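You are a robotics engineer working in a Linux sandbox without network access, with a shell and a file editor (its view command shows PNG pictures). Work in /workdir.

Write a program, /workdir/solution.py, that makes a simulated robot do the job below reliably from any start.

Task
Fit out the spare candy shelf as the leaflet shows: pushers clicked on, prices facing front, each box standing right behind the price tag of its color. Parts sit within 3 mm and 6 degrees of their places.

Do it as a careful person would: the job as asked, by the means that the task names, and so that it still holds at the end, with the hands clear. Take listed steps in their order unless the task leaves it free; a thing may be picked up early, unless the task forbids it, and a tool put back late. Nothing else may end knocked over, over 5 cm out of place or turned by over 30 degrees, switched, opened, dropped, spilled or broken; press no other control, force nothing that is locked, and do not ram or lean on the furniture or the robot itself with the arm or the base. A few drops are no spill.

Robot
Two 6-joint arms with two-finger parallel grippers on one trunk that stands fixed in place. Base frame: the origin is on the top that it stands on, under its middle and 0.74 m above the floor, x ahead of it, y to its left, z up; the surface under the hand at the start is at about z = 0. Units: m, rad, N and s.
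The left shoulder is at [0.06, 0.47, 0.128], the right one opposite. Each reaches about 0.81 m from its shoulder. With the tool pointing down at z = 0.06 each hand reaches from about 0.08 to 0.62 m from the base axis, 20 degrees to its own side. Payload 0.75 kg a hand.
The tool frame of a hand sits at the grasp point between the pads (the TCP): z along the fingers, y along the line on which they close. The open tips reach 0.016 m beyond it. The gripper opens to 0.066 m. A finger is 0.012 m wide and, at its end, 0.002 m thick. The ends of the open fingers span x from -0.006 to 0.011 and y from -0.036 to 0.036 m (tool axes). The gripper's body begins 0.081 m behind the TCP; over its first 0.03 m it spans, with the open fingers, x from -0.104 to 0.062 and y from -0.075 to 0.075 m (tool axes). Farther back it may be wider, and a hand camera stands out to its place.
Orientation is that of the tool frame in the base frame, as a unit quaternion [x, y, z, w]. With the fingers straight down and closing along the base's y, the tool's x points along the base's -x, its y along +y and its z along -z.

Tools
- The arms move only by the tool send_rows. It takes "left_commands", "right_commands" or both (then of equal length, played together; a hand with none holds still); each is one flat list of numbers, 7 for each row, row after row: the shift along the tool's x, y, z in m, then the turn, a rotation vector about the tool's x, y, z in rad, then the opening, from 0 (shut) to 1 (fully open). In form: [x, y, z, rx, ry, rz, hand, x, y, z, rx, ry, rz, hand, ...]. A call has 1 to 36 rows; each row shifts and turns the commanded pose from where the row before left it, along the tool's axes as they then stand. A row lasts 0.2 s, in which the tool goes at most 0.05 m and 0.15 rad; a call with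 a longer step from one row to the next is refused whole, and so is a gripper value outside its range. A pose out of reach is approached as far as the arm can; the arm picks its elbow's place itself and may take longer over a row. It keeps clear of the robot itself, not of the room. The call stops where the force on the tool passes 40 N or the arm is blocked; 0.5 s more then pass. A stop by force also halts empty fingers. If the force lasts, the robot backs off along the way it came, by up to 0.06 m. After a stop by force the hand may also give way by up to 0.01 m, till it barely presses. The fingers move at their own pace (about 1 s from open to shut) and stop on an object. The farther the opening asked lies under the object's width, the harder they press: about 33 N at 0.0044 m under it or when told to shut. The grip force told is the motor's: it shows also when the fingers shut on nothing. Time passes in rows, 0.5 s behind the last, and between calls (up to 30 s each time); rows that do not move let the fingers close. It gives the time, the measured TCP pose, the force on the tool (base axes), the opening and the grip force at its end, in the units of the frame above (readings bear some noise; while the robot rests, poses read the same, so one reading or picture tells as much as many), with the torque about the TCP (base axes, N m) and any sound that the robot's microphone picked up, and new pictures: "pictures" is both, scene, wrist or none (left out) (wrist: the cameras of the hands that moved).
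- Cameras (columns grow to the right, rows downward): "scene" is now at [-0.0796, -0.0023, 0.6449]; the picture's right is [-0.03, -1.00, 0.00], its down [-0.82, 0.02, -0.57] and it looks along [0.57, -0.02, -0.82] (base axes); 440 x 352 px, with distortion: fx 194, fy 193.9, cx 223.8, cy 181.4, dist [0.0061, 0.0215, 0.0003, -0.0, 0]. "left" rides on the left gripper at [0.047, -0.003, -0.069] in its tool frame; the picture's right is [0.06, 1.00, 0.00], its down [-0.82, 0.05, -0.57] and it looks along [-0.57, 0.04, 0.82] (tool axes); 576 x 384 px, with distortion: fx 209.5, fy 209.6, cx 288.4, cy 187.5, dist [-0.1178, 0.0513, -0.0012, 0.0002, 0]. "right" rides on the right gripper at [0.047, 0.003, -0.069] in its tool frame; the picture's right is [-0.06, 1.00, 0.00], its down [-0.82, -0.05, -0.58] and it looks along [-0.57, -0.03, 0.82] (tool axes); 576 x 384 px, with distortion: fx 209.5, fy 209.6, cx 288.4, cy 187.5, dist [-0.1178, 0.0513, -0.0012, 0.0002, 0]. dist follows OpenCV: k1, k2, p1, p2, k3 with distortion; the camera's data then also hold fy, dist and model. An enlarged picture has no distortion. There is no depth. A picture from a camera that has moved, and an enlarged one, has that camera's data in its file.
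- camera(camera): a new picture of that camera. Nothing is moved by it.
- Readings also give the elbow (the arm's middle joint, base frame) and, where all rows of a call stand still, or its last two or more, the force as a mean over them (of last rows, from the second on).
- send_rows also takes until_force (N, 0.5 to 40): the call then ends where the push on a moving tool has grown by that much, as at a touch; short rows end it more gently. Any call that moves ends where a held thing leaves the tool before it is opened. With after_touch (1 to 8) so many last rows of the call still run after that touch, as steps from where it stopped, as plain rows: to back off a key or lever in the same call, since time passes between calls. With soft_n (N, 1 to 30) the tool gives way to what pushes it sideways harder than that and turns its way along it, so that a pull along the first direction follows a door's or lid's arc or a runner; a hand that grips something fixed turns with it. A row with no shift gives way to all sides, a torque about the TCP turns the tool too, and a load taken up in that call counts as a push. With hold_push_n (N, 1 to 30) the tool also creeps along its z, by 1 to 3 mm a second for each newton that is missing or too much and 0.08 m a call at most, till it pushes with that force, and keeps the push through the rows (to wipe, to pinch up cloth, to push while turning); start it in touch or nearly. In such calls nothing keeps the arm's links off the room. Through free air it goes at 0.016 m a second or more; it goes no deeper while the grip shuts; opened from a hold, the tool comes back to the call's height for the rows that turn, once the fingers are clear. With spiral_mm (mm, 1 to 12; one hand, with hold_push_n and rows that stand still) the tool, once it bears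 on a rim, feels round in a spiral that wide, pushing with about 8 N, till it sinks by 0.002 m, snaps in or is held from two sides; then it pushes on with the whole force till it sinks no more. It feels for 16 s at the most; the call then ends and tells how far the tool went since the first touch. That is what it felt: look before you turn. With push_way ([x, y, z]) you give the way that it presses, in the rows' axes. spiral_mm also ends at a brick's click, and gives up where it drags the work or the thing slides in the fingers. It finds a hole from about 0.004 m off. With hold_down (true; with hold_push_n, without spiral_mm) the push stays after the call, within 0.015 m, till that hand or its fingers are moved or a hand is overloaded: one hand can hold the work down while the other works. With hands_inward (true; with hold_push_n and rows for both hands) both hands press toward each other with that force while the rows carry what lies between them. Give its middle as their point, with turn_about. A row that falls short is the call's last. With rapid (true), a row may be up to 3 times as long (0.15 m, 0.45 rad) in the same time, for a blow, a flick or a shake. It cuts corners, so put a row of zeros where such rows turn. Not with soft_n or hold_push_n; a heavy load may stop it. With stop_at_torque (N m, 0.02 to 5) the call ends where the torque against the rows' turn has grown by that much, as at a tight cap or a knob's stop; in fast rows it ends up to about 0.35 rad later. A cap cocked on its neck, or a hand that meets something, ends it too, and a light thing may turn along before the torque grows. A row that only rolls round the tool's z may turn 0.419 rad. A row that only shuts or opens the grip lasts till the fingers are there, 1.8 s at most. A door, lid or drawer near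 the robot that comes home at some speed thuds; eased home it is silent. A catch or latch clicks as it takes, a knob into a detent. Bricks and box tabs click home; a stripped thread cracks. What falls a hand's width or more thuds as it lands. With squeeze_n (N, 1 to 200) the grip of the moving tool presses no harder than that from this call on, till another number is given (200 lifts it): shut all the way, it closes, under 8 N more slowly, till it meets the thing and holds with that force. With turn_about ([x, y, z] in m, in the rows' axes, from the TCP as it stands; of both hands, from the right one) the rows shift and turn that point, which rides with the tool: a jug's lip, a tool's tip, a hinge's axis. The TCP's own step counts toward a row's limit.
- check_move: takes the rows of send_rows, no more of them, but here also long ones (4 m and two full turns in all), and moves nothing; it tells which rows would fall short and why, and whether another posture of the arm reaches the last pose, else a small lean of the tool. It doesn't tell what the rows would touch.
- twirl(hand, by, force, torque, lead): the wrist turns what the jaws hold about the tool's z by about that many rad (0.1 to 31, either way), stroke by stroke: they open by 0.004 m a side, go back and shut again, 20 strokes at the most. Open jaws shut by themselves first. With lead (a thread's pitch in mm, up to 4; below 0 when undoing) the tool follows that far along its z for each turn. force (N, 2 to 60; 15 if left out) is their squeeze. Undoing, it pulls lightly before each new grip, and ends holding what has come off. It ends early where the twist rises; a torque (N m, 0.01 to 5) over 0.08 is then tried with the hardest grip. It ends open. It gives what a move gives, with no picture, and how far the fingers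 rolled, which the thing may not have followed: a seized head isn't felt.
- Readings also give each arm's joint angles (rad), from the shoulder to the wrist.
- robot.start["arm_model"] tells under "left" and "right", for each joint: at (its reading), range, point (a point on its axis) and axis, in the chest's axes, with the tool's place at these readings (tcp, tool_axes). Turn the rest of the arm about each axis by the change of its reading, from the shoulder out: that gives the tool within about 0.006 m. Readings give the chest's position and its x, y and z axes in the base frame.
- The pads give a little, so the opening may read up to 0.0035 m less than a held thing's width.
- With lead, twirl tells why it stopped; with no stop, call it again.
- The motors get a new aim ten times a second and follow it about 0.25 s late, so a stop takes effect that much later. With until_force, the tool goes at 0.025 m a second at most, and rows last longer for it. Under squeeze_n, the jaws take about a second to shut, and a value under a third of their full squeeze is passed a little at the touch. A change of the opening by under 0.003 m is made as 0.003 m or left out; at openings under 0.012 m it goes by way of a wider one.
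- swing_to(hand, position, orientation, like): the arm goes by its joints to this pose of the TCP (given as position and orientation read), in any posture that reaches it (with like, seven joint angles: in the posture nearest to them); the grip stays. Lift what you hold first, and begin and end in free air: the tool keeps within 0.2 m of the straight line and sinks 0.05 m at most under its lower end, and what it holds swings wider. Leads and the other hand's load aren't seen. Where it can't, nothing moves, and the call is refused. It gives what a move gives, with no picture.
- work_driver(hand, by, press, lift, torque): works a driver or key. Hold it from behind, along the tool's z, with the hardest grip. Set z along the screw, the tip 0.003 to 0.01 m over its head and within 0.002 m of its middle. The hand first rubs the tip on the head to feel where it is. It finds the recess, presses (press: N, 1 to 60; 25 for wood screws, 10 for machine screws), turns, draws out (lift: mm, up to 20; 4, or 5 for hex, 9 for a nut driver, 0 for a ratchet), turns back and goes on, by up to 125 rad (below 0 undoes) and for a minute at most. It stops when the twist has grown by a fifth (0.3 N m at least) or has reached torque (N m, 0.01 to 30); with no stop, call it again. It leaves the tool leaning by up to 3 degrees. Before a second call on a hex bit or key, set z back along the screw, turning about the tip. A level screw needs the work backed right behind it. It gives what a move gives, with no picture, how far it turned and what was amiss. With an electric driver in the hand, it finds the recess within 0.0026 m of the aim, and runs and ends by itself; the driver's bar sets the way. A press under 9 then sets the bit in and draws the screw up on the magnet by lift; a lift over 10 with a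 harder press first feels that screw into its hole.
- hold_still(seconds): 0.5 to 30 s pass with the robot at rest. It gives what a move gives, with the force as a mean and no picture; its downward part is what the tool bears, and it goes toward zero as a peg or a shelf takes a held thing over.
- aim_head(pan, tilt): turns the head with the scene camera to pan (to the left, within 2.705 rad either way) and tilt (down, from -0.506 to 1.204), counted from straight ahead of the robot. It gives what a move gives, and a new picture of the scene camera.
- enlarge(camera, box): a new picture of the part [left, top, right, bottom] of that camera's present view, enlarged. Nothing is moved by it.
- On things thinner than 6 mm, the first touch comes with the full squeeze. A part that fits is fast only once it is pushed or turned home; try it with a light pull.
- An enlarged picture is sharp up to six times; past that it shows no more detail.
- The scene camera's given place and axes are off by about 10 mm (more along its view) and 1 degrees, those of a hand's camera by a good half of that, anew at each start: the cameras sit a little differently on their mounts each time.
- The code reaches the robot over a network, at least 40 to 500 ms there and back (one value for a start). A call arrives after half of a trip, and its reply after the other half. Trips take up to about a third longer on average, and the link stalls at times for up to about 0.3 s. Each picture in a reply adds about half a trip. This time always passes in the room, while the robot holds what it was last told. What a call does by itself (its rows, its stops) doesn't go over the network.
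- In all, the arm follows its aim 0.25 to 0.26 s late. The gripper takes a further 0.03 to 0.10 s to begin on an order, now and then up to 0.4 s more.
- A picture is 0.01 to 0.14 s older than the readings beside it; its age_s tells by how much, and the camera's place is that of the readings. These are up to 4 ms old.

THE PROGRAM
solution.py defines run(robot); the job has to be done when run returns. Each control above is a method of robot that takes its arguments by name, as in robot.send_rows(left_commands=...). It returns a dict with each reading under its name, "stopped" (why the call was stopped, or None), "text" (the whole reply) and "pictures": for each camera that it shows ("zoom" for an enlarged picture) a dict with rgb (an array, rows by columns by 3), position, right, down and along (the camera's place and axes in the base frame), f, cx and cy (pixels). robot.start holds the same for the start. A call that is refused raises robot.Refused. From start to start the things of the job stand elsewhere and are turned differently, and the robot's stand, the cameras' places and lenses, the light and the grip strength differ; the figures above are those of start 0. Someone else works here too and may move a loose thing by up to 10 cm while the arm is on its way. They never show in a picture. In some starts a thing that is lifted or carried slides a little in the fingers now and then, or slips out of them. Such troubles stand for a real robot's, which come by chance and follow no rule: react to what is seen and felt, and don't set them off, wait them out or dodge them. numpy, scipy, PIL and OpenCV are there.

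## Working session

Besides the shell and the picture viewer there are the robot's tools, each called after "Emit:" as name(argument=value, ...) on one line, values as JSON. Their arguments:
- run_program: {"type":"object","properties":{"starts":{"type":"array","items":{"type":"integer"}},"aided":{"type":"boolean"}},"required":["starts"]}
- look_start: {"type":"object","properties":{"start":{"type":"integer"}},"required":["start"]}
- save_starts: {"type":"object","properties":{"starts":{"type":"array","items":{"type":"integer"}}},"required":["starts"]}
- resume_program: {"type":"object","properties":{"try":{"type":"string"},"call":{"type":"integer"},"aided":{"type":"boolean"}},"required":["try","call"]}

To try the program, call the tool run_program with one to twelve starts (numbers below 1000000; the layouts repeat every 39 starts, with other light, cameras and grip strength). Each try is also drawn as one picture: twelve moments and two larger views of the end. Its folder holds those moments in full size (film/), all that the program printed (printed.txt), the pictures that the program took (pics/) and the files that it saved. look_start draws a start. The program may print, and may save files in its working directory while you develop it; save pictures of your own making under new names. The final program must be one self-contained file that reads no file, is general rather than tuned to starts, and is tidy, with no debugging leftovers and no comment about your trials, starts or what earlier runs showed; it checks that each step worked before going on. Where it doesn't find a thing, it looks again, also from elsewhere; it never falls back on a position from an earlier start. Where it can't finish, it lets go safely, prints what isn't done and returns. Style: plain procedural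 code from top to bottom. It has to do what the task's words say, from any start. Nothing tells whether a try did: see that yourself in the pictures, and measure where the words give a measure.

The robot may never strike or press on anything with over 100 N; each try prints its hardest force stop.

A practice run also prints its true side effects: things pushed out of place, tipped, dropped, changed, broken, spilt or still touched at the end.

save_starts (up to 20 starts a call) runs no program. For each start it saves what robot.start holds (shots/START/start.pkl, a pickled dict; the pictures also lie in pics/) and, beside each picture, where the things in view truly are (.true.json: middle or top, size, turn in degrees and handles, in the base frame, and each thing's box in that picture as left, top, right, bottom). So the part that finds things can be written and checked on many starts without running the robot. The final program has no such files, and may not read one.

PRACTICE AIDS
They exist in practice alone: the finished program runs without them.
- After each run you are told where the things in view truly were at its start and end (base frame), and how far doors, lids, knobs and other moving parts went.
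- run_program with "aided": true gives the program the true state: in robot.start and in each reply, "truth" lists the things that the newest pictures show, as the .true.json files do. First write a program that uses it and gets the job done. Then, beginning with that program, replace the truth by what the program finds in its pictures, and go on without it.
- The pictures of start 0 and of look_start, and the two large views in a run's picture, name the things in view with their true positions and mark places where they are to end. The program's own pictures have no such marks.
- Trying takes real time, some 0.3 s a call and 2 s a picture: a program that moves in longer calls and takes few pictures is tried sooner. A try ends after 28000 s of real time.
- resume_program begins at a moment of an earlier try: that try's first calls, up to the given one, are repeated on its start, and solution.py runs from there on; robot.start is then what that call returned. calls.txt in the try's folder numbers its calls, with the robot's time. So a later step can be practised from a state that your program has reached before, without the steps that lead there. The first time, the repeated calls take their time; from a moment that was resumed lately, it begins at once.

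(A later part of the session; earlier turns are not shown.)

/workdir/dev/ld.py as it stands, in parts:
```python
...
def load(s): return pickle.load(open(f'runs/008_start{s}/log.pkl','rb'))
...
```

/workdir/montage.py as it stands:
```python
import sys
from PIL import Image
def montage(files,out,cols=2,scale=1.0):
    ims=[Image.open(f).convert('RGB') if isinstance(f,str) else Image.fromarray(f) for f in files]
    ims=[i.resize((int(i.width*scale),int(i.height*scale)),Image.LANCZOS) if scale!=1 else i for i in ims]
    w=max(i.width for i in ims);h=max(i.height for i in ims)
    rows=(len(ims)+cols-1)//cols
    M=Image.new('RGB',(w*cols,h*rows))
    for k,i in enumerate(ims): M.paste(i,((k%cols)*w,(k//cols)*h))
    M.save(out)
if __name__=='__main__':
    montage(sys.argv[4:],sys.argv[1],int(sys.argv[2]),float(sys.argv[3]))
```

```bash
cd /workdir && cat src/e_find.py src/g_main.py src/z_debug.py dev/lib.py
```

```text
# ---------------------------------------------------------------- looking

HEAD_TILT = 0.95
CLEAR_RAY = unit(np.array([0, -0.37, 1]))
GROUNDED = spread([15, 15, 1], [0.7, 0.7, 10])


def camera_pose(world, camera):
    return world['scene'] if camera == 'scene' else tool_pose(world['arms'][camera]) @ camera_mount(world['arms'][camera])


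def all_balls(world):
    return np.concatenate([robot_balls(arm) for arm in world['arms'].values()])


def enlarged(world, camera, box):
    picture = world['robot'].enlarge(camera=camera, box=[float(edge) for edge in box])['pictures']['zoom']
    return make_view(picture, camera_pose(world, camera), all_balls(world))


def look(world, camera, points, margin=0.012):
    """An enlarged view of the room round these points."""
    lens = world['robot'].start['pictures'][camera]
    size = np.array(lens['rgb'].shape[1::-1])
    local = apply(inv(camera_pose(world, camera)), points)
    local[:, 2] = np.maximum(local[:, 2], 0.03)
    flat = np.clip(local[:, :2] / local[:, 2:], -1.3, 1.3)
    square = (flat ** 2).sum(1, keepdims=True)
    uv = flat * (1 + lens['dist'][0] * square + lens['dist'][1] * square ** 2) * lens['f'] + [lens['cx'], lens['cy']]
    rim = margin * lens['f'] / np.median(local[:, 2])
    low, high = np.clip(uv.min(0) - rim, 0, size), np.clip(uv.max(0) + rim, 0, size)
    half = size / 2 * np.clip(((high - low) / size).max(), 1 / 6, 0.85)
    middle = np.clip((low + high) / 2, half, size - half)
    return enlarged(world, camera, [*(middle - half), *(middle + half)])


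def table_view(world):
    """The whole table from the head, joined from enlarged pictures."""
    lens = world['robot'].start['pictures']['scene']
    width, height = lens['rgb'].shape[1::-1]
    corner = np.array([0.03 * width, 0.15 * height])
    picture = dict(rgb=np.zeros((int(1.9 * height), int(2.8 * width), 3), np.float32), f=3 * lens['f'],
                   cx=3 * (lens['cx'] - corner[0]), cy=3 * (lens['cy'] - corner[1]))
    view = make_view(picture, world['scene'], all_balls(world))
    for place in itertools.product(range(3), range(2)):
        low = corner + np.array(place) * [width, height] * 0.305
        tile = enlarged(world, 'scene', [*low, *(low + np.array([width, height]) / 3)])
        scale = view['f'] / tile['f']
        cv2.warpAffine(tile['rgb'][3:-3, 3:-3], np.c_[np.eye(2) * scale, view['centre'] - scale * (tile['centre'] - 3)],
                       view['rgb'].shape[1::-1], view['rgb'], cv2.INTER_LINEAR, cv2.BORDER_TRANSPARENT)
    return view


def within_reach(view):
    """The pixels that show the table where the arms can work."""
    height, width = view['rgb'].shape[:2]
    ground = at_height(view, np.mgrid[:width, :height].T.astype(float), 0.03)
    return (ground[..., 0] > 0.02) & (ground[..., 0] < 0.64) & (abs(ground[..., 1]) < 0.62)


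def level(T):
    return shift(*T[:2, 3]) @ turn(2, np.arctan2(T[1, 0], T[0, 0]))


def find_shelf(world, view, tolerances):
    """The shelf's pose as the head sees it, or None."""
    patch = cv2.morphologyEx(((stain(view, 'grey') > 0.5) & within_reach(view)).astype(np.uint8), cv2.MORPH_CLOSE, np.ones((9, 9)))
    depth = cv2.distanceTransform(np.pad(patch, 1), cv2.DIST_L2, 3)[1:-1, 1:-1]
    others = obstacles(world)[len(SHELF['planes']):]
    for _ in range(5):
        row, column = np.unravel_index(depth.argmax(), depth.shape)
        cv2.circle(depth, (int(column), int(row)), 45, 0, -1)
        spot = at_height(view, np.array([column, row], float), 0.01)
        poses = shift(*spot[:2]) @ turn(2, np.arange(-60, 61, 3) * DEG)
        guesses = search(SHELF, poses, view, np.log(blurred(view, 1)[..., 0] + 20), others, 0.06, 0.004, 4)
        fits = [fit(SHELF, T, [view], others, belief(T, T, tolerances), (8, 6, 4, 3, 2, 1.5)) for T in guesses]
        T, share, _ = max(fits, key=lambda result: result[1], default=(None, 0, None))
        if share > 0.4:
            close = look(world, 'scene', apply(T, SHELF['corners']))
            T, share, _ = fit(SHELF, T, [close], others, belief(T, T, tolerances))
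            if share > 0.5:
                return T
    return None


def find_leaflet(world, view):
    others = obstacles(world)
    guesses = []
    for x, y in itertools.product((0.4, 0.5, 0.6), np.arange(-0.4, 0.41, 0.1)):
        poses = shift(x, y) @ turn(2, np.arange(-30, 31, 3) * DEG)
        guesses += search(LEAFLET, poses, view, stain(view, 'white'), others, 0.055, 0.005, 1)
    fits = [fit(LEAFLET, T, [view], others, belief(T, T, spread([30, 30, 1], [0.2, 0.5, 6])), (12, 8, 5, 3, 2))[0] for T in guesses]
    return max(fits, key=lambda T: likeness(LEAFLET, T, [view], others))


def read_leaflet(world):
    """The colours from left to right in the leaflet's picture of the finished shelf from above, or None."""
    panel = np.array([[(0.58 * z, y, z) for y in np.arange(-0.04, -0.205, -0.001)] for z in np.arange(0.005, 0.08, 0.001)])
    panel = apply(world['leaflet'], panel.reshape(-1, 3))
    view = look(world, 'scene', panel)
    uv = pixels(view, panel).reshape(75, -1, 2)
    amounts = {colour: (sample(stain(view, colour), uv) > 0.6).sum(0) for colour in TINTS}
    if min(amount.sum() for amount in amounts.values()) < 60:
        return None
    return sorted(amounts, key=lambda colour: np.convolve(amounts[colour], np.ones(20), 'same').argmax())


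def find_part(world, part, views, rests):
    """Looks for a loose part wherever the views show something that no known thing explains."""
    model, others = part['model'], obstacles(world, part)
    guesses = []
    for view in views:
        free = within_reach(view) & ~outline_mask(LEAFLET, world['leaflet'], view, 2) & ~outline_mask(SHELF, world['shelf'], view, 2)
        for other in world['parts']:
            if other is not part and other['pose'] is not None:
                free &= ~outline_mask(other['model'], part_pose(world, other), view, 2)
        guesses += line_guesses(model, rests, view, free) if model is DIVIDER else blob_guesses(model, rests, view, free, others)
    for score, T in best_poses(model, guesses, views, others, GROUNDED):
        if score > 0.45 and plane_distance(others, apply(T, model['points'])).min() > -0.003:
            return T
    return None


def survey(world, view):
    """Follows the loose parts that are still about where they were, and seeks the rest."""
    loose = [part for part in world['parts'] if not part['done'] and not any(arm['part'] is part for arm in world['arms'].values())]
    for part in loose:
        if part['pose'] is not None:
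            found = best_poses(part['model'], [part['pose']], [view], obstacles(world, part), GROUNDED)
            part['pose'] = found[0][1] if found and found[0][0] > 0.45 else None
    for part in sorted(loose, key=lambda part: -norm(part['model']['middle'])):
        if part['pose'] is None:
            part['pose'] = find_part(world, part, [view], part['model']['rests'][:2 if part['model'] is PUSHER else 1])


# ---------------------------------------------------------------- learning where the hands truly are

ERROR_SIZES = np.r_[spread([20, 20, 4], [0.3, 0.3, 1.5]), np.array([0.7, 0.4, 0.4, 2.5, 1.5, 2.5]) * DEG, spread([3, 3, 8], 0.5)]
SHELF_SIGHTS = [(0, 15, 0, 0.3), (-25, 30, -80, 0.27), (-20, 45, -150, 0.25), (0, 45, -40, 0.32), (25, 25, 60, 0.24),
                (-30, 35, 130, 0.26), (-50, 30, 30, 0.24), (0, 10, 0, 0.22)]


def sighting(arm, target, bearing, lean, roll, distance):
    """Joint angles at which the hand's camera sees the target past the fingers. Angles are in degrees."""
    way = target - SHOULDER[arm['hand']]
    mirror = SIDE[arm['hand']] * DEG
    R = turn(2, np.arctan2(way[1], way[0]) + bearing * mirror) @ turn(1, -lean * DEG) @ DOWN @ turn(2, roll * mirror)
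    return joints_for(arm, shift(*target) @ R @ shift(*-apply(arm['mount'], [CLEAR_RAY * distance])[0]))


def calibrate(world, arm):
    """Looks at the shelf from several sides and fits the arm's errors to where it shows. True if that worked."""
    shelf, others = world['shelf'], obstacles(world)[len(SHELF['planes']):]
    sights = []

    def misfit(errors):
        trial = dict(arm, errors=errors)
        return np.concatenate([weight @ to_step(inv(tool_pose(trial, q) @ camera_mount(trial) @ seen) @ shelf)
                               for q, seen, weight in sights] + [errors / ERROR_SIZES])

    for sight in SHELF_SIGHTS:
        q = sighting(arm, shelf[:3, 3], *sight)
        if joint_room(q) < 0 or clearance(world, arm, q[None], False)[0] < 0.03:
            continue
        travel(world, arm, q)
        view = enlarged(world, arm['hand'], [110, 0, 466, 200] if sights else [60, 0, 516, 280])
        guesses = search(SHELF, shelf @ turn(2, np.arange(-8, 9, 2) * DEG), view, np.log(blurred(view, 1)[..., 0] + 20), others,
                         0.03 if sights else 0.06, 0.004, 3)
        guesses += [T @ shift(x) for T in guesses[:1] for x in (-0.008, 0.008)]
        fits = [fit(SHELF, T, [view], others, belief(T, T, spread(20, 5)), (10, 8, 6, 4, 3, 2)) for T in guesses or [shelf]]
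        T = max(fits, key=lambda result: result[1])[0]
        T, share, information = fit(SHELF, T, [view], others, belief(T, T, spread(20, 5)), (2, 1.5, 1, 0.6))
        if share > 0.5:
            weight = np.linalg.cholesky(inv(inv(information) + np.diag(spread(0.1, 0.04) ** 2))).T
            sights.append((arm['q'], inv(view['T']) @ T, weight))
            arm['errors'] = least_squares(misfit, arm['errors'], x_scale=ERROR_SIZES, method='lm').x
    travel(world, arm, PARKED)
    return len(sights) >= 4 and np.sqrt(np.mean(misfit(arm['errors']) ** 2)) < 2.5


# ---------------------------------------------------------------- the job

def new_part(name, kind, model):
    return dict(name=name, kind=kind, model=model, pose=None, done=False, shunned={})


def fit_one(world, candidates, place):
    """Takes the handiest of the candidates to the place."""
    held = [part for part in candidates if holder(world, part)]
    plans = [(*plan(world, part, place), part) for part in held or candidates if part['pose'] is not None and not part['done']]
    cost, chain, part = min(plans, key=lambda item: item[0], default=(np.inf, [], None))
    print('PLAN', part and part['name'], '%.1f' % cost, [(h, int(i)) for h, i in chain], CLOCK[0])  #dbg
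    if not chain:
        raise RuntimeError('no way to take it there was found')
    for hand, index in chain[len(held):]:
        giver = holder(world, part)
        if giver:
            q = meeting(world, part, giver, inv(giver['grip']), index)
            if q is None:
                raise RuntimeError('no place to pass it from hand to hand was found')
            travel(world, giver, q)
        take(world, world['arms'][hand], part, index)
    set_in(world, holder(world, part), part, place)


def run(robot):
    robot = Spy(robot)  #dbg
    world = dict(robot=robot, arms={hand: new_arm(hand, robot.start) for hand in HANDS}, shelf=None, leaflet=None, parts=[])
    for arm in world['arms'].values():
        drive(world, arm, [arm['q'], PARKED])
    world['scene'] = camera_place(robot.aim_head(pan=0.0, tilt=HEAD_TILT)['pictures']['scene'])
    view = table_view(world)
    seen = find_shelf(world, view, spread(15, 2))
    world['shelf'] = level(seen)
    view['T'] = world['scene'] = world['shelf'] @ inv(seen) @ world['scene']
    world['leaflet'] = find_leaflet(world, view)
    colours = read_leaflet(world)
    print(colours, st(inv(world['shelf']) @ world['leaflet']))  #dbg
    dividers = [new_part('divider', 'divider', DIVIDER) for _ in GUIDES]
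    pushers = [new_part('pusher', 'pusher', PUSHER) for _ in LANES]
    tags = [new_part(f'{colour} price tag', 'tag', TAGS[colour]) for colour in colours]
    boxes = [new_part(f'{colour} box', 'box', BOXES[colour]) for colour in colours]
    world['parts'] = dividers + pushers + tags + boxes
    survey(world, view)
    dbg_survey(world, view)  #dbg
    for arm in world['arms'].values():
        print('calibrated', calibrate(world, arm), CLOCK[0])
    steps = ([(dividers, (0, y * MM)) for y in GUIDES] + [(pushers, (STUD_X * MM, y * MM)) for y in LANES]
             + [([tag], (HOLDER_X * MM, y * MM)) for tag, y in zip(tags, LANES)]
             + [([box], (BOX_X * MM, y * MM)) for box, y in zip(boxes, LANES)])
    for candidates, place in steps:
        try:
            fit_one(world, candidates, place)
        except RuntimeError as trouble:
            print('TROUBLE', trouble)
            return
    park(world)


import pickle
from PIL import Image
np.set_printoptions(precision=1, suppress=True, linewidth=200)
CLOCK = [0, 0]
def st(T):
    s = to_step(T); return np.r_[s[:3] * 1000, s[3:] / DEG]
def extra(reply):
    return {k: v for k, v in reply.items() if not (k.startswith(('left_', 'right_', 'chest', 'head', 'left joints', 'right joints')) or k in ('stopped', 'text', 'clock', 'truth', 'pictures'))} or ''
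class Spy:
    def __init__(self, robot): self.robot = robot; self.start = robot.start; self.Refused = robot.Refused
    def __getattr__(self, name):
        def call(**k):
            r = getattr(self.robot, name)(**k); CLOCK[0] = r.get('clock', CLOCK[0]); CLOCK[1] += 1
            if name == 'send_rows' and (r['stopped'] or extra(r)): print('  !! call', CLOCK[1], CLOCK[0], r['stopped'], extra(r))
            return r
        return call
def draw(model, T, view, others=(), img=None):
    if img is None: img = view['rgb'].astype(np.uint8)
    e = seen_edges(model, T, view, others)
    if len(e['uv']) < 2: return img
    off, q = find_edges(model, view, e, 2)
    for uv, o, qq in zip(e['uv'], off, q):
        c = (0, 255, 0) if qq > 0.3 and abs(o) < 1 else (255, 255, 0) if qq > 0.3 else (255, 0, 255)
        cv2.circle(img, tuple(np.round(uv * 16).astype(int).tolist()), 12, c, -1, cv2.LINE_AA, 4)
    return img
def dbg(world, tag, part, T, views, text):
    name = '%04d_%s' % (CLOCK[1], tag)
    print('  ', name, part['name'], text, CLOCK[0])
    if not views: return
    ims = [draw(part['model'], T, v, obstacles(world, part)) for v in views]
    Image.fromarray(np.hstack([np.pad(i, ((0, 384 - len(i)), (0, 0), (0, 0))) if len(i) <= 384 else i for i in ims])).save(name + '.jpg', quality=90)
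    pickle.dump(dict(T=T, kind=part['kind'], colour=part['model']['colour'], shelf=world['shelf'], others=obstacles(world, part), rest=obstacles(world)[len(SHELF['planes']):],
                     arms={h: {k: v for k, v in a.items() if k != 'part'} | dict(holds=a['part'] is part) for h, a in world['arms'].items()},
                     views=[dict(rgb=v['rgb'].astype(np.uint8), f=v['f'], centre=v['centre'], T=v['T'], balls=v['balls']) for v in views]), open(name + '.pkl', 'wb'))
def dbg_survey(world, view):
    img = draw(LEAFLET, world['leaflet'], view)
    for p in world['parts']:
        if p['pose'] is None: print('  MISSING', p['name'])
        else: img = draw(p['model'], part_pose(world, p), view, obstacles(world, p), img)
    Image.fromarray(img).save('%04d_survey.jpg' % CLOCK[1], quality=90)
    pickle.dump(dict(shelf=world['shelf'], leaflet=world['leaflet'], parts=[(p['name'], p['pose'], p['done']) for p in world['parts']],
                     view=dict(rgb=view['rgb'].astype(np.uint8), f=view['f'], centre=view['centre'], T=view['T'], balls=view['balls'])), open('%04d_survey.pkl' % CLOCK[1], 'wb'))
import glob as _g
for _f in sorted(_g.glob('/workdir/src/[a-f]_*.py')): exec(compile(open(_f).read(),_f,'exec'))
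import pickle,json,time
from montage import montage
np.set_printoptions(precision=2,suppress=True,linewidth=200)
def draw(model,T,view,others=(),img=None,scale=1.5):
    if img is None: img=cv2.resize(view['rgb'].astype(np.uint8),None,fx=scale,fy=scale,interpolation=cv2.INTER_CUBIC)
    e=seen_edges(model,T,view,others)
    if len(e['uv'])<2: return img
    off,q=find_edges(model,view,e,2)
    for uv,o,qq in zip(e['uv'],off,q):
        c=(0,255,0) if qq>0.3 and abs(o)<1 else (255,255,0) if qq>0.3 else (255,0,255)
        cv2.circle(img,tuple(np.round(((uv+0.5)*scale-0.5)*16).astype(int).tolist()),14,c,-1,cv2.LINE_AA,4)
    return img
def st(T): s=to_step(T);return np.r_[s[:3]*1000,s[3:]/DEG]
NOB=np.zeros((0,4))
```

```bash
cd /workdir && cat src/f_skills.py
```

```text
# ---------------------------------------------------------------- ways to hold the parts (millimetres)

STAND_OFF = 0.06
LIFT = 0.07


def pinches(closing, width, outward, tips, leans=range(-60, 61, 15), cost=0.0):
    """Grasps that close along one axis, with the fingertips at one of these places, coming from outward or leaning."""
    grasps = []
    for tip, lean, flip in itertools.product(tips, leans, (1, -1)):
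        inward = -Rotation.from_rotvec(closing * lean * DEG).apply(outward)
        pose = frame(np.c_[np.cross(flip * closing, inward), flip * closing, inward], np.array(tip) * MM) @ shift(-0.002, 0, -TIP)
        grasps.append((pose, width * MM, cost + abs(lean) / 120))
    return grasps


def grasp_table(model, grasps):
    poses, widths, costs = map(np.array, zip(*grasps))
    openings = np.minimum(widths + 0.012, OPENING)
    balls = moved(poses, np.array([hand_balls(opening) for opening in openings]))
    keep = (plane_distance(model['planes'], balls[..., :3]) - balls[..., 3]).min(1) > 0.001
    costs = costs + norm(apply(poses, [TIP * Z / 2])[:, 0] - model['middle'], axis=1) / 0.04
    return dict(poses=poses[keep], widths=widths[keep], openings=openings[keep], balls=balls[keep], costs=costs[keep])


def both(grasps_on):
    return grasps_on(1) + grasps_on(-1)


DIVIDER_GRASPS = grasp_table(DIVIDER, pinches(Y, 3, Z, [(x, 0, 37) for x in (-50, -25, 0, 25, 50)])
                             + pinches(Y, 3, -Z, [(x, 0, 21) for x in (-35, 0, 35)])
                             + both(lambda s: pinches(Z, 58, s * Y, [(x, -s * 0.8, 29) for x in (-20, 0, 20)], [0], 2)))
PUSHER_GRASPS = grasp_table(PUSHER, pinches(X, 3.8, Z, [(-18.3, y, 45) for y in (-12, 0, 12)])
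                            + both(lambda s: pinches(X, 3.8, s * Y, [(-18.3, s * 11, z) for z in (28, 48)]))
                            + pinches(Y, 30, X, [(-4, 0, 7)], range(-45, 46, 15), 0.5) + pinches(Y, 30, -Z, [(0, 0, 13)], cost=1)
                            + pinches(Y, 56, -X, [(-8, 0, 30)], cost=2))
TAG_GRASPS = grasp_table(TAGS['red'], pinches(X, 3, Z, [(0, y, z) for y in (-17, -9, 0, 9, 17) for z in (22, 26)], range(-56, 57, 8))
                         + pinches(X, 3, -Z, [(0, 0, 15)]) + both(lambda s: pinches(X, 3, s * Y, [(0, s * 9, 19)]))
                         + both(lambda s: pinches(Y, 50, s * X, [(-s * 0.8, 0, z) for z in (12, 19, 26)], [0], 2))
                         + both(lambda s: pinches(Z, 38, s * X, [(-s * 0.8, y, 19) for y in (-12, 0, 12)], [0], 2)))
BOX_GRASPS = grasp_table(BOXES['red'], pinches(X, 26, Z, [(0, y, z) for y in (-12, 0, 12) for z in (66, 72)])
                         + pinches(X, 26, -Z, [(0, 0, 24)]) + both(lambda s: pinches(X, 26, s * Y, [(0, s * 6, z) for z in (26, 66)]))
                         + both(lambda s: pinches(Y, 62, s * X, [(-s * 7, 0, z) for z in (34, 46, 58)], (-30, 0, 30), 3)))

# For each kind: the heights over the shelf's foot at which it is carried in, meets what guides it, and rests.
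KINDS = {
    'divider': dict(grasps=DIVIDER_GRASPS, turns=(0, np.pi), squeeze=200, entry=0.074, rims=(0.0396, 0.0218), seat=0.005,
                    tolerances=spread([0.5, 0.25, 1.2], [0.8, 0.6, 0.12])),
    'pusher': dict(grasps=PUSHER_GRASPS, turns=(0,), squeeze=200, entry=0.074, rims=(0.016,), seat=0.0088,
                   tolerances=spread([0.25, 0.25, 1.2], [0.8, 0.8, 0.8])),
    'tag': dict(grasps=TAG_GRASPS, turns=(0,), squeeze=200, entry=0.05, rims=(0.02,), seat=0.004,
                tolerances=spread([0.25, 0.3, 1.2], [0.6, 1.0, 0.4])),
    'box': dict(grasps=BOX_GRASPS, turns=(0, np.pi), squeeze=9, entry=0.072, rims=(0.0218,), seat=0.005,
                tolerances=spread([0.5, 0.7, 1.5], [0.7, 0.7, 0.7])),
}


# ---------------------------------------------------------------- choosing the grasps

def awkwardness(q):
    return 0.25 / np.maximum(joint_room(q) + 0.1, 0.01)


def grasp_costs(world, arm, part, T, lift):
    """How awkward each grasp is with the part at the pose T; infinite where the hand can't come, go or lift."""
    grasps = KINDS[part['kind']]['grasps']
    tools = T @ grasps['poses']
    q = joints_for(arm, np.array([tools, tools @ shift(z=-STAND_OFF / 2), tools @ shift(z=-STAND_OFF), shift(z=lift) @ tools]))
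    costs = np.full(len(tools), np.inf)
    planes, ground = obstacles(world, part), apply(T, part['model']['corners'])[:, 2].min()
    for i in np.flatnonzero((joint_room(q).min(0) > 0.03) & (abs(q - q[0]).max((0, 2)) < 0.9)):
        balls = robot_balls(arm, q[:, i], grasps['openings'][i])
        gap = min(gap_to(planes, balls[:, :FINGER_BALLS], min(ground, TRAY_FLOOR) - 0.002).min(),
                  gap_to(planes, balls[:, FINGER_BALLS:], RIM).min() - 0.004, gap_to_robot(world, arm, balls, False).min() - 0.01)
        if gap > 0.001:
            costs[i] = grasps['costs'][i] + awkwardness(q[:, i]).max() + 0.003 / gap
    return costs


def seats(world, part, place):
    kind = KINDS[part['kind']]
    return [world['shelf'] @ shift(*place, kind['seat']) @ turn(2, angle) for angle in kind['turns']]


def placing_costs(world, arm, part, place):
    kind = KINDS[part['kind']]
    return np.array([grasp_costs(world, arm, part, T, kind['entry'] - kind['seat']) for T in seats(world, part, place)])


def sharing_costs(grasps):
    """For each two grasps, how awkward it is for both hands to hold the part at once."""
    if 'sharing' not in grasps:
        balls = grasps['balls'].astype(np.float32)
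        gaps = np.array([ball_gap(balls, one) for one in balls])
        grasps['sharing'] = np.where(gaps > 0.004, 4 + 0.02 / np.maximum(gaps, 0.004), np.inf)
    return grasps['sharing']


MEETINGS = np.array([frame(R, place) for R in Rotation.random(900, 0).as_matrix()
                     for place in ((0.22, 0, 0.2), (0.3, 0, 0.2), (0.28, 0.08, 0.22), (0.28, -0.08, 0.22))])


def meeting(world, part, giver, held, taken):
    """Joint angles at which the giver offers the part, held by the tool pose held, for the other hand's grasp taken."""
    taker, grasps = world['arms'][OTHER[giver['hand']]], KINDS[part['kind']]['grasps']
    poses = MEETINGS @ shift(*-part['model']['middle'])
    tools = poses @ held, poses @ grasps['poses'][taken]
    q = np.array([joints_for(arm, np.array([T, T @ shift(z=-STAND_OFF)])) for arm, T in zip((giver, taker), tools)])
    costs = awkwardness(q).max(1).sum(0) + sum(T[:, 2, 2] for T in tools) + 0.15 * abs(q[:, 0, :, 3]).sum(0)
    costs[(joint_room(q).min((0, 1)) < 0.15) | (abs(q[:, 0] - q[:, 1]).max((0, 2)) > 0.9)] = np.inf
    planes = obstacles(world, part)
    for i in np.argsort(costs)[:min(40, np.isfinite(costs).sum())]:
        mine, theirs = robot_balls(giver, q[0, :, i], 0.03), robot_balls(taker, q[1, :, i], 0.03)
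        if (min(gap_to(planes, mine, RIM).min(), gap_to(planes, theirs, RIM).min(), gap_to_robot(world, giver, mine, False).min(),
                gap_to_robot(world, taker, theirs, False).min()) > 0.025
                and ball_gap(mine[:, FINGER_BALLS:], theirs[0, FINGER_BALLS:]).min() > 0.015):
            return q[0, 0, i]
    return None


def plan(world, part, place):
    """The cheapest chain of (hand, grasp) that takes the part from where it is to its place, with its cost."""
    arms, grasps = world['arms'], KINDS[part['kind']]['grasps']
    first, last = {}, {}
    for hand, arm in arms.items():
        last[hand] = placing_costs(world, arm, part, place).min(0)
        if holder(world, part):
            first[hand] = np.where((arm['part'] is part) & (np.arange(len(last[hand])) == arm.get('grasp')), 0, np.inf)
        else:
            first[hand] = grasp_costs(world, arm, part, part['pose'], LIFT) + part['shunned'].get(hand, 0)
    chains = [((first[hand] + last[hand]).min(), [(hand, (first[hand] + last[hand]).argmin())]) for hand in HANDS]
    for hand in HANDS if min(chains)[0] > 9 else ():
        other, sharing = OTHER[hand], sharing_costs(grasps)
        once = first[hand][:, None] + sharing
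        onward = sharing + last[hand] + grasps['costs'][:, None] + 1
        for ends, tail in ((last[other], False), (onward.min(1), True)):
            total = once + ends
            for i, j in zip(*np.unravel_index(np.argsort(total, None)[:40], total.shape)):
                chains.append((total[i, j], [(hand, i), (other, j)] + [(hand, onward[j].argmin())] * tail))
    for cost, chain in sorted(chains, key=lambda item: item[0]):
        if cost < np.inf and all(meeting(world, part, arms[hand], grasps['poses'][i], j) is not None
                                 for (hand, i), (_, j) in zip(chain, chain[1:])):
            return cost, chain
    return np.inf, []


# ---------------------------------------------------------------- taking a part

IN_THE_HAND = spread([5, 1.2, 5], [1, 8, 1])


def holder(world, part):
    return next((arm for arm in world['arms'].values() if arm['part'] is part), None)


def rise(world, arm, height):
    """Goes straight up, as far as the arm reaches."""
    path = straight(arm, tool_pose(arm), shift(z=height) @ tool_pose(arm))
    count = np.cumprod(joint_room(path) > min(0, joint_room(path[0]) - 0.05)).sum()
    if count > 1:
        drive(world, arm, path[:count], 0.5)


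def let_go(world, arm):
    """Opens the fingers a little and draws them back."""
    part, opening = arm['part'], min(arm['width'] + 0.013, OPENING)
    if part:
        part['pose'], arm['part'] = part_pose(world, part), None
    set_grip(world, arm, opening)
    slide(world, arm, tool_pose(arm) @ shift(z=-STAND_OFF))


def see_grip(world, arm, views):
    """Measures how the part sits in the hand, where it may have slid. Gives how sure that is."""
    model, others, tool = arm['part']['model'], obstacles(world, arm['part']), tool_pose(arm)
    expected = tool @ arm['grip']
    prior = belief(expected, tool, IN_THE_HAND)
    slid = [shift(x, 0, z) @ turn(1, angle) for x, z, angle in itertools.product((-0.008, 0, 0.008), (0, 0.008), (-0.2, 0, 0.2))]
    best = 0, expected
    for slide_by in [np.eye(4)] + slid:
        T = fit(model, expected, views, others, prior, (5, 3, 2, 1.2, 0.8, 0.6), tool @ slide_by @ arm['grip'])[0]
        best = max(best, (likeness(model, T, views, others), T), key=lambda result: result[0])
        if best[0] > 0.6:
            break
    dbg(world, 'grip', arm['part'], best[1], views, f"like {best[0]:.2f} moved {st(inv(tool) @ best[1] @ inv(arm['grip']))}")  #dbg
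    if best[0] > 0.25:
        arm['grip'] = inv(tool) @ best[1]
    return best[0]


def take(world, arm, part, index):
    """Closes a hand on a part that stands free or that the other hand offers."""
    kind, model, giver = KINDS[part['kind']], part['model'], holder(world, part)
    grasp, width = kind['grasps']['poses'][index], kind['grasps']['widths'][index]
    pose, others = part_pose(world, part), obstacles(world, part)
    set_grip(world, arm, kind['grasps']['openings'][index])
    travel(world, arm, joints_for(arm, pose @ grasp @ shift(z=-STAND_OFF)))
    for back in (0.03, 0):
        views = [look(world, arm['hand'], apply(pose, model['corners']))]
        found = best_poses(model, [pose], views, others, spread(3, 2) if giver else spread([5, 5, 2], [1, 1, 4]))
        dbg(world, 'take', part, found[0][1] if found else pose, views, f"like {found[0][0]:.2f} moved {st(inv(pose) @ found[0][1])}" if found else 'none')  #dbg
        if not found or found[0][0] < 0.3:
            slide(world, arm, pose @ grasp @ shift(z=-STAND_OFF))
            raise RuntimeError(f"the {part['name']} is not where it was")
        pose = found[0][1]
        goal = pose @ grasp @ shift(z=-back)
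        slide(world, arm, goal, 0.3)
        if norm(tool_pose(arm)[:3, 3] - goal[:3, 3]) > 0.008:
            slide(world, arm, pose @ grasp @ shift(z=-STAND_OFF))
            raise RuntimeError(f"something is in the way of the fingers at the {part['name']}")
        settle(world, arm, np.eye(4), goal, spread([1.5, 0.8, 1.5], [1, 1.5, 0.8]))
    set_grip(world, arm, 0, squeeze_n=kind['squeeze'])
    print('   closed', arm['width'], st(inv(goal) @ tool_pose(arm)))  #dbg
    if abs(arm['width'] - width + 0.001) > 0.005:
        set_grip(world, arm, kind['grasps']['openings'][index])
        slide(world, arm, goal @ shift(z=-STAND_OFF))
        raise RuntimeError(f"the fingers missed the {part['name']}")
    grip = from_step(to_step(inv(tool_pose(arm)) @ pose @ grasp) * [1, 0, 1, 0, 1, 0]) @ inv(grasp)
    if giver:
        let_go(world, giver)
    arm.update(part=part, grip=grip, grasp=index)
    if not giver:
        rise(world, arm, LIFT)
    if see_grip(world, arm, [look(world, arm['hand'], apply(part_pose(world, part), model['corners']))]) < 0.2:
        print('   low grip likeness')  #dbg


# ---------------------------------------------------------------- setting a part into the shelf

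SIGHT_TURNS = np.array([turn(2, bearing) @ turn(1, np.pi / 2 + pitch) @ turn(2, roll) @ shift(z=-distance)
                        for bearing, pitch, roll, distance in itertools.product(np.arange(0, 360, 15) * DEG, np.array([25, 40, 55]) * DEG,
                                                                                np.arange(0, 360, 45) * DEG, (0.2, 0.27))])


def watch(world, arm, points, busy):
    """Takes the hand's camera to where it sees these points from another side than the head, clear of the busy balls."""
    middle = points.mean(0)
    aside = frame(Rotation.align_vectors([Z], [CLEAR_RAY])[0].as_matrix())
    cameras = shift(*middle) @ SIGHT_TURNS @ aside
    q = joints_for(arm, cameras @ inv(camera_mount(arm)))
    i = np.flatnonzero(joint_room(q) > 0.1)
    planes, balls = obstacles(world, world['arms'][OTHER[arm['hand']]]['part']), robot_balls(arm, q[i], OPENING)
    i = i[(gap_to(planes, balls, RIM) > 0.03) & (gap_to_robot(world, arm, balls, False) > 0.03) & (ball_gap(balls[:, ::2], busy[::2]) > 0.04)]
    scores = []
    for eye in cameras[i, :3, 3]:
        seen = ~behind_pieces(planes, eye, points, 0, 0.001) & ~behind_balls(busy, eye, points)
        apart = norm(np.cross(unit(eye - middle), unit(world['scene'][:3, 3] - middle)))
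        scores.append(seen.mean() * (0.3 + apart) - 0.8 * norm(eye - middle))
    if scores:
        set_grip(world, arm, OPENING)
        travel(world, arm, q[i[np.argmax(scores - 0.03 * norm(q[i] - arm['q'], axis=1))]])


def shelf_views(world, points):
    """Views of these points from the head and the hands, each placed exactly by the shelf that it shows."""
    shelf, others = world['shelf'], obstacles(world)[len(SHELF['planes']):]
    prior = belief(shelf, shift(*points.mean(0)), spread(2, 0.4))
    views = []
    for camera in ['scene'] + [hand for hand, arm in world['arms'].items() if norm(arm['q'] - PARKED) > 0.2]:
        view = look(world, camera, points, 0.035)
        T, share, _ = fit(SHELF, shelf, [view], others, prior, (3, 2, 1.2, 0.8, 0.6))
        print('    view', camera, '%.2f' % share, st(inv(shift(*points.mean(0))) @ T @ inv(shelf) @ shift(*points.mean(0))))  #dbg
        if share > 0.25:
            view['T'] = shelf @ inv(T) @ view['T']
            views.append(view)
    return views


def height(world, arm, q=None):
    return (tool_pose(arm, q) @ arm['grip'])[2, 3]


def lower(world, arm, seat, kind):
    """Lowers the held part in small steps, on its line till it is in its guides, until something bears it."""
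    while height(world, arm) - height(world, arm, arm['aim'] - arm['lead']) < 0.004:
        now = tool_pose(arm) @ arm['grip']
        guided = now[2, 3] < min(kind['rims']) - 0.003
        goal = shift(z=-0.0025) @ (now if guided else shift(z=now[2, 3] - seat[2, 3]) @ seat)
        step = fine_step(arm, arm['q'], arm['grip'], goal, kind['tolerances'] * [1, 1, 0.4, 1, 1, 1])[0]
        if now[2, 3] < seat[2, 3] - 0.006 or not step.any():
            raise RuntimeError('nothing bears the part')
        aimed = arm['aim'] - arm['lead']
        reply = drive(world, arm, [aimed, aimed + step], 0.3, touching=True)
        print('     lower', st(inv(seat) @ tool_pose(arm) @ arm['grip']), 'lag %.1f' % (1000 * (height(world, arm) - height(world, arm, arm['aim'] - arm['lead']))), reply[arm['hand'] + '_mean force'], extra(reply))  #dbg


def press_home(world, arm, seat):
    """Pushes harder and harder from the fingertips toward the stud. True once it has clicked."""
    for newtons in (12, 18, 24, 30, 35):
        stud = (arm['grip'] @ shift(z=0.004))[:3, 3]
        force = newtons * unit(stud - TIP / 2 * Z)
        torques = jacobian(arm['hand'], arm['q'], shift(*stud))[:3].T @ force
        reply = command(world, arm, np.array([arm['q'] + torques / STIFFNESS] * 4))
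        print('     press', newtons, st(inv(seat) @ tool_pose(arm) @ arm['grip']), reply[arm['hand'] + '_mean force'], extra(reply))  #dbg
        if 'click' in reply['text']:
            return True
    return False


def set_in(world, arm, part, place):
    """Carries the held part over its place, lines it up by sight and lowers it in."""
    kind, model = KINDS[part['kind']], part['model']
    seat = seats(world, part, place)[placing_costs(world, arm, part, place)[:, arm['grasp']].argmin()]
    entry, hover, brink = (shift(z=z - kind['seat']) @ seat for z in (kind['entry'], kind['rims'][0] + 0.006, kind['rims'][0] + 0.002))
    travel(world, arm, joints_for(arm, entry @ inv(arm['grip'])))
    busy = robot_balls(arm, joints_for(arm, np.array([entry, seat]) @ inv(arm['grip']))).reshape(-1, 4)
    watch(world, world['arms'][OTHER[arm['hand']]], apply(hover, model['points'][model['points'][:, 2] < 0.02][::5]), busy)
    see_grip(world, arm, shelf_views(world, np.r_[apply(entry, model['corners']), apply(seat, model['corners'])]))
    settle(world, arm, arm['grip'], entry, 2 * kind['tolerances'])
    for attempt in range(5):
        slide(world, arm, hover @ inv(arm['grip']), 0.25)
        settle(world, arm, arm['grip'], hover, 2 * kind['tolerances'])
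        see_grip(world, arm, shelf_views(world, np.r_[apply(hover, model['corners']), apply(seat, model['corners'])]))
        settle(world, arm, arm['grip'], brink, kind['tolerances'])
        print('   brink', st(inv(brink) @ tool_pose(arm) @ arm['grip']), arm['play'] * 1000)  #dbg
        lower(world, arm, seat, kind)
        if part['kind'] == 'pusher':
            home = height(world, arm) < kind['rims'][0] + 0.001 and press_home(world, arm, seat)
        else:
            home = height(world, arm) < kind['seat'] + 0.003
        relax(world, arm)
        if home:
            break
    else:
        raise RuntimeError(f"the {part['name']} doesn't go in")
    let_go(world, arm)
    rise(world, arm, 0.04)
    views = shelf_views(world, apply(seat, model['corners']))
    found = best_poses(model, [seat], views, obstacles(world, part), spread(3, 3))
    dbg(world, 'done', part, found[0][1] if found else seat, views, f"like {found[0][0]:.2f} off {st(inv(seat) @ found[0][1])}" if found else 'none')  #dbg
    part['pose'], part['done'] = seat, True
```

```bash
cd /workdir && cat > dev/a10.py <<'EOF'
import pickle,numpy as np,sys
np.set_printoptions(precision=1,suppress=True,linewidth=220)
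L=pickle.load(open('runs/010_start%s/log.pkl'%sys.argv[1],'rb'))
hand=sys.argv[2]
L=[l for l in L if l[0]==hand]
sg=np.array([1,1,-1,1,1,1])
a0=L[0][2]
pq=None;pa=None
for h,t,a,q,f in L:
    if t=='rand' and len(sys.argv)<4: continue
    print('%-5s'%t,'aim %6.1f'%((a-a0)[0]*1000),'err',' '.join('%6.1f'%v for v in (a-q)*sg*1000),'| dq',' '.join('%5.1f'%v for v in ((q-pq)*sg*1000 if pq is not None else q*0)))
    pq=q
EOF
python3 dev/a10.py 0 left
```

```text
s1.5  aim    0.0 err   -4.6    7.8    6.4   -7.3   -2.5   -4.0 | dq  -0.0   0.0   0.0  -0.0   0.0  -0.0
s1.5  aim    1.5 err   -3.1    2.9   -5.0   -5.6  -16.0   -2.4 | dq  -0.0   6.4  12.9  -0.2  15.0  -0.1
s1.5  aim    3.0 err   -1.7    4.5   -3.3   -4.1  -14.7   -0.9 | dq   0.1  -0.1  -0.2   0.0   0.2   0.0
s1.5  aim    4.5 err   -0.1    5.2   -2.3   -2.6  -13.2    0.6 | dq  -0.1   0.8   0.4  -0.1   0.0   0.0
s1.5  aim    6.0 err    1.4    6.3   -1.4   -6.5  -13.9    1.4 | dq   0.0   0.4   0.7   5.4   2.2   0.7
s1.5  aim    7.5 err    1.7    7.3   -1.6   -4.5  -15.0    3.3 | dq   1.2   0.5   1.6  -0.5   2.5  -0.4
s1.5  aim    9.0 err    1.7    4.1   -4.4   -3.1  -14.0    4.3 | dq   1.5   4.7   4.3   0.0   0.6   0.4
s1.5  aim   10.5 err    1.1    6.0   -2.4   -1.8  -12.8    2.3 | dq   2.1  -0.4  -0.5   0.3   0.3   3.5
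s1.5  aim   12.0 err    2.5    5.0   -4.7   -5.4  -16.3    3.8 | dq   0.1   2.5   3.8   5.1   5.0   0.0
s1.5  aim   13.5 err    1.1    4.6   -4.0   -3.2  -16.3    5.6 | dq   3.0   1.8   0.8  -0.7   1.5  -0.3
s1.5  aim   15.0 err    0.0    6.0   -1.7   -2.1  -13.4    4.2 | dq   2.6   0.2  -0.8   0.4  -1.4   2.9
s1.5  aim   16.5 err    0.9    6.2   -1.6  -12.0   -8.0    3.7 | dq   0.6   1.3   1.4  11.5  -3.9   2.0
s1.5  aim   18.0 err    2.4    7.2   -1.4  -10.0   -8.1    5.3 | dq  -0.0   0.6   1.4  -0.5   1.5  -0.1
s1.5  aim   19.5 err    1.5    7.9    0.6   -6.9   -7.2    4.4 | dq   2.4   0.8  -0.6  -1.6   0.7   2.4
s1.5  aim   21.0 err    2.6    7.2   -4.2  -10.6  -14.1    5.9 | dq   0.4   2.2   6.4   5.2   8.4  -0.0
s1.5  aim   22.5 err    2.8    8.3   -3.3   -8.9  -12.2    7.1 | dq   1.2   0.4   0.5  -0.1  -0.4   0.4
s1.5  aim   24.0 err    2.9    9.8   -2.0   -7.4  -10.1    8.7 | dq   1.4   0.0   0.2  -0.1  -0.7  -0.1
s1.5  aim   25.5 err    2.9   11.0   -0.0   -6.1   -6.1    7.5 | dq   1.5   0.3  -0.5   0.3  -2.5   2.6
s1.5  aim   27.0 err    3.7   12.8    1.7  -10.1   -5.0    8.8 | dq   0.7  -0.3  -0.2   5.4   0.4   0.2
s1.5  aim   28.5 err    2.7   14.1    2.8   -8.3   -3.2    8.7 | dq   2.5   0.3   0.3  -0.2  -0.3   1.6
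s1.5  aim   30.0 err    1.1   13.8    3.6   -6.6   -3.2    7.2 | dq   3.0   1.8   0.7  -0.2   1.4   3.0
s1.5  aim   31.5 err    0.8   10.0    0.3   -8.3  -10.3    6.6 | dq   1.8   5.3   4.8   3.1   8.7   2.1
s1.5  aim   33.0 err   -0.6   10.2    1.2   -5.3  -11.3    5.7 | dq   2.9   1.3   0.6  -1.4   2.4   2.4
s1.5  aim   34.5 err    0.9    8.4   -2.1   -8.4  -13.1    7.7 | dq  -0.0   3.3   4.8   4.6   3.3  -0.5
s1.5  aim   33.0 err   -0.6    7.0   -3.4  -10.3  -13.0    4.2 | dq  -0.0  -0.1  -0.1   0.4  -1.6   2.0
s1.5  aim   31.5 err   -1.8    5.2   -8.5  -10.5  -18.8    2.9 | dq  -0.3   0.3   3.5  -1.3   4.4  -0.2
s1.5  aim   30.0 err   -3.5    4.2   -9.0   -9.8  -17.9    1.6 | dq   0.2  -0.5  -1.0  -2.1  -2.4  -0.3
s1.5  aim   28.5 err   -5.0    1.7  -12.8  -11.3  -22.8   -0.3 | dq   0.0   1.0   2.3   0.0   3.4   0.4
s1.5  aim   27.0 err   -7.1   -0.2  -14.6   -4.1  -17.2   -2.2 | dq   0.6   0.4   0.3  -8.8  -7.2   0.4
s1.5  aim   25.5 err   -8.6   -1.7  -16.1   -5.6  -18.7   -3.7 | dq   0.0   0.0  -0.0   0.0   0.0   0.0
s1.5  aim   24.0 err   -8.9   -3.1  -17.5   -7.6  -18.4   -4.9 | dq  -1.2  -0.1  -0.1   0.6  -1.8  -0.3
s1.5  aim   22.5 err   -7.0   -4.8  -19.1   -9.5  -19.7   -5.1 | dq  -3.4   0.2   0.1   0.4  -0.2  -1.2
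s1.5  aim   21.0 err   -7.4   -6.4  -20.1  -10.3  -21.6   -4.3 | dq  -1.1   0.0  -0.5  -0.7   0.4  -2.3
s1.5  aim   19.5 err   -7.8   -7.4  -19.1   -5.0  -14.5   -3.8 | dq  -1.1  -0.5  -2.5  -6.9  -8.6  -2.1
s1.5  aim   18.0 err   -9.4   -9.4  -17.6   -6.3  -15.0   -5.4 | dq   0.1   0.5  -3.1  -0.2  -0.9   0.1
s1.5  aim   16.5 err   -9.0  -10.7  -18.6   -7.9  -16.8   -7.0 | dq  -1.9  -0.2  -0.5   0.2   0.3   0.1
s1.5  aim   15.0 err   -8.0  -12.0  -20.6   -9.3  -18.1   -8.3 | dq  -2.5  -0.2   0.5  -0.1  -0.2  -0.1
s1.5  aim   13.5 err   -6.6  -13.8  -21.9  -10.4  -19.6   -6.3 | dq  -2.8   0.2  -0.2  -0.4   0.0  -3.5
s1.5  aim   12.0 err   -8.1  -15.4  -16.3   -9.1  -14.4   -1.0 | dq  -0.0   0.1  -7.0  -2.9  -6.7  -6.7
s1.5  aim   10.5 err   -7.6  -16.9  -18.1  -10.3  -15.8    1.5 | dq  -2.0   0.0   0.3  -0.3  -0.0  -4.0
s1.5  aim    9.0 err   -7.1  -17.8  -18.7  -11.7  -18.0    0.5 | dq  -2.0  -0.6  -0.8  -0.1   0.6  -0.5
s1.5  aim    7.5 err   -4.6  -19.9  -20.3  -13.4  -19.2    1.8 | dq  -4.0   0.5   0.0   0.2  -0.2  -2.7
s1.5  aim    6.0 err   -5.0  -17.0  -12.4  -10.0   -9.9    0.3 | dq  -1.1  -4.4  -9.4  -4.9 -10.8  -0.0
s1.5  aim    4.5 err   -3.9  -18.6  -14.2  -11.3  -11.1   -1.1 | dq  -2.7   0.1   0.4  -0.1  -0.3  -0.2
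s1.5  aim    3.0 err   -3.3  -19.8  -16.2  -13.7  -12.6    0.4 | dq  -2.0  -0.3   0.4   0.9  -0.1  -2.9
s1.5  aim    1.5 err   -2.3  -20.9  -17.6  -14.6  -14.4    0.3 | dq  -2.5  -0.4  -0.0  -0.6   0.3  -1.5
s1.5  aim    0.0 err   -3.7  -20.3  -18.8  -16.3  -15.9   -1.1 | dq  -0.1  -2.1  -0.4   0.2   0.0  -0.0
s1.5  aim   -1.5 err   -4.5  -17.3  -11.7   -6.5  -12.3   -0.4 | dq  -0.7  -4.6  -8.5 -11.3  -5.1  -2.3
s4    aim    2.5 err   -0.7  -13.3   -6.1   -8.3  -10.4    3.4 | dq   0.2  -0.0  -1.6   5.8   2.0   0.2
s4    aim    6.5 err    3.6   -8.7   -1.4   -8.3   -8.3    7.3 | dq  -0.2  -0.6  -0.7   4.0   1.9   0.1
s4    aim   10.5 err    4.7   -4.8   -2.9  -10.6  -12.7    9.3 | dq   2.9   0.1   5.5   6.3   8.4   1.9
s4    aim   14.5 err    3.2   -1.4    0.8   -6.9   -8.2   10.2 | dq   5.5   0.6   0.3   0.3  -0.5   3.1
s4    aim   18.5 err    3.9    3.7    5.1   -9.3   -4.8   10.4 | dq   3.3  -1.0  -0.3   6.3   0.6   3.8
s4    aim   22.5 err    2.1    1.4   -8.9   -8.8   -9.4    9.4 | dq   5.7   6.3  18.0   3.5   8.7   5.0
s4    aim   26.5 err    1.2    5.3   -4.8   -5.4   -7.3    1.1 | dq   4.9   0.1  -0.1   0.6   1.8  12.3
s4    aim   30.5 err    3.4    5.6   -0.9  -11.7  -10.9    1.5 | dq   1.9   3.7   0.1  10.2   7.7   3.6
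s4    aim   34.5 err    1.9    8.1    2.5   -7.2   -7.0    4.9 | dq   5.5   1.6   0.6  -0.5   0.0   0.6
s4    aim   38.5 err    1.3    8.9    2.6   -4.9   -9.7    6.4 | dq   4.5   3.2   3.9   1.7   6.7   2.5
s4    aim   34.5 err   -2.7    3.8   -3.7  -11.0  -14.6    2.6 | dq   0.0   1.1   2.3   2.1   0.9  -0.2
s4    aim   30.5 err   -6.7   -0.6   -9.9   -7.7  -14.7   -1.3 | dq   0.0   0.4   2.2  -7.4  -3.9  -0.0
s4    aim   26.5 err   -5.8   -4.5  -14.1  -11.6  -18.8   -3.6 | dq  -4.9  -0.1   0.2  -0.1   0.1  -1.7
s4    aim   22.5 err   -6.1   -8.8  -17.4  -12.4  -17.9    2.5 | dq  -3.7   0.2  -0.7  -3.2  -4.9 -10.1
s4    aim   18.5 err   -6.6  -12.4  -21.8  -12.0  -19.7    0.5 | dq  -3.4  -0.4   0.3  -4.4  -2.2  -2.0
s4    aim   14.5 err   -7.9  -16.7  -25.8   -9.7  -19.9   -1.0 | dq  -2.8   0.3   0.0  -6.2  -3.8  -2.5
s4    aim   10.5 err   -4.6  -20.7  -23.2  -13.7  -14.8   -0.7 | dq  -7.3   0.0  -6.7  -0.0  -9.2  -4.4
s4    aim    6.5 err   -5.1  -24.1  -26.9  -12.4  -19.9   -1.2 | dq  -3.4  -0.6  -0.3  -5.3   1.1  -3.5
s4    aim    2.5 err   -6.1  -20.3  -20.1  -13.3  -13.5   -3.5 | dq  -3.0  -7.8 -10.8  -3.1 -10.4  -1.7
s4    aim   -1.5 err   -6.3  -21.7  -19.5   -7.1  -14.0   -5.5 | dq  -3.8  -2.6  -4.6 -10.2  -3.5  -2.0
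s10   aim    8.5 err    2.8  -12.4   -9.2   -3.2   -7.1    4.9 | dq   0.9   0.7  -0.3   6.1   3.1  -0.4
s10   aim   18.5 err    0.6   -1.9   -7.3   -7.6  -13.0    7.5 | dq  12.3  -0.4   8.1  14.4  15.8   7.3
s10   aim   28.5 err    1.6    6.2   -3.3   -8.3  -14.2   10.7 | dq   8.9   1.9   6.0  10.7  11.3   6.9
s10   aim   38.5 err    3.4    5.8   -2.7   -8.8  -13.6    6.9 | dq   8.3  10.4   9.4  10.5   9.4  13.8
s10   aim   48.5 err   -2.2    8.4   -1.6   -0.7  -14.5    4.3 | dq  15.5   7.4   8.9   1.9  10.9  12.6
s10   aim   38.5 err   -6.9   -1.3  -10.9  -10.7  -13.7   -4.3 | dq  -5.3  -0.3  -0.7   0.0 -10.8  -1.4
s10   aim   28.5 err   -4.9  -11.0  -16.9  -11.7  -20.6   -5.9 | dq -11.9  -0.3  -4.0  -9.0  -3.0  -8.4
s10   aim   18.5 err   -7.6  -14.3  -13.1  -12.8  -13.4   -3.6 | dq  -7.3  -6.8 -13.8  -8.9 -17.2 -12.2
s10   aim    8.5 err   -6.4  -18.8  -18.9  -12.4  -14.7   -4.3 | dq -11.2  -5.4  -4.2 -10.4  -8.7  -9.3
s10   aim   -1.5 err   -5.2  -19.7  -19.1  -11.2  -15.2   -3.3 | dq -11.2  -9.1  -9.8 -11.1  -9.5 -11.0
ramp  aim    8.5 err    3.0   -9.8  -10.5  -12.3  -17.0    6.3 | dq   1.8   0.1   1.4  11.1  11.8   0.4
ramp  aim   18.5 err    3.8    0.3   -2.0   -7.9   -7.8    9.1 | dq   9.1  -0.0   1.5   5.6   0.8   7.1
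ramp  aim   28.5 err    4.1    4.9   -4.6  -13.7  -11.9   12.6 | dq   9.8   5.4  12.6  15.8  14.1   6.5
ramp  aim   38.5 err    2.7    5.8   -1.1   -8.3   -9.5    3.2 | dq  11.4   9.1   6.4   4.6   7.6  19.4
ramp  aim   48.5 err    2.2    2.2   -7.3   -3.8  -14.1    7.9 | dq  10.6  13.6  16.2   5.5  14.6   5.3
ramp  aim   38.5 err   -7.6   -8.8  -20.1   -7.1  -14.9   -0.7 | dq  -0.3   1.0   2.8  -6.7  -9.2  -1.4
ramp  aim   28.5 err   -7.9  -18.9  -25.0   -9.8  -19.4   -5.6 | dq  -9.7   0.1  -5.1  -7.3  -5.5  -5.1
ramp  aim   18.5 err   -6.0  -20.7  -16.3  -14.2  -15.4    0.4 | dq -11.9  -8.2 -18.7  -5.6 -14.0 -16.0
ramp  aim    8.5 err   -4.5  -22.0  -20.6  -11.3  -16.6   -1.1 | dq -11.5  -8.8  -5.7 -12.9  -8.7  -8.5
ramp  aim   -1.5 err   -7.2  -20.3  -17.9  -11.5  -16.1    0.9 | dq  -7.4 -11.7 -12.8  -9.8 -10.6 -12.0
back  aim  -46.5 err    0.7  -21.0  -18.6  -16.5  -11.5   -0.3 | dq -52.9 -44.3 -44.2 -40.0 -49.6 -43.8
come  aim   -1.5 err    5.5    6.8    0.0   -8.3  -10.9    8.7 | dq  40.3  17.2  26.3  36.8  44.4  35.9
back  aim  -46.5 err    0.4  -16.4  -15.4  -16.9  -14.6    6.5 | dq -40.0 -21.8 -29.6 -36.4 -41.4 -42.8
come  aim   -1.0 err    1.1    6.1   -2.5   -8.7  -13.6    5.2 | dq  44.9  23.0  32.6  37.3  44.5  46.9
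back  aim  -46.5 err   -3.9  -32.7  -33.4   -9.8  -19.4   -5.4 | dq -40.5  -6.7 -14.5 -44.4 -39.7 -34.9
come  aim   -0.5 err   -0.3    7.0    4.4   -2.4   -7.2    2.9 | dq  42.4   6.4   8.1  38.6  33.9  37.7
back  aim  -46.5 err    2.1  -12.0   -9.4  -16.8  -13.5    3.0 | dq -48.4 -27.0 -32.2 -31.6 -39.7 -46.1
come  aim    0.0 err    2.7    9.1    6.0   -7.0   -7.3    5.3 | dq  45.9  25.3  31.2  36.7  40.2  44.2
back  aim  -46.5 err    2.9  -17.7  -18.1  -16.6  -10.3    3.2 | dq -46.7 -19.7 -22.4 -36.8 -43.4 -44.4
come  aim    0.5 err    4.5    9.7    1.9   -8.6  -12.6   17.6 | dq  45.5  19.6  27.0  38.9  49.3  32.7
back  aim  -46.5 err   -1.0  -17.7  -11.4  -15.7  -10.1   -1.9 | dq -41.5 -19.5 -33.7 -39.9 -49.5 -27.5
come  aim    1.0 err    0.5   10.5    6.7   -6.4   -8.0    3.4 | dq  45.9  19.3  29.4  38.2  45.4  42.2
rest  aim    3.5 err    3.5    6.7    5.8  -12.9   -7.4    4.1 | dq  -0.5   4.4  15.4  13.3 -11.4 -16.7
rest  aim    3.5 err    3.5    6.7    5.8  -12.9   -7.4    4.1 | dq   0.0   0.0  -0.0   0.0   0.0   0.0
rest  aim    3.5 err    3.6    6.5    5.6  -12.8   -7.3    4.1 | dq  -0.1   0.2   0.2  -0.0  -0.2  -0.0
```

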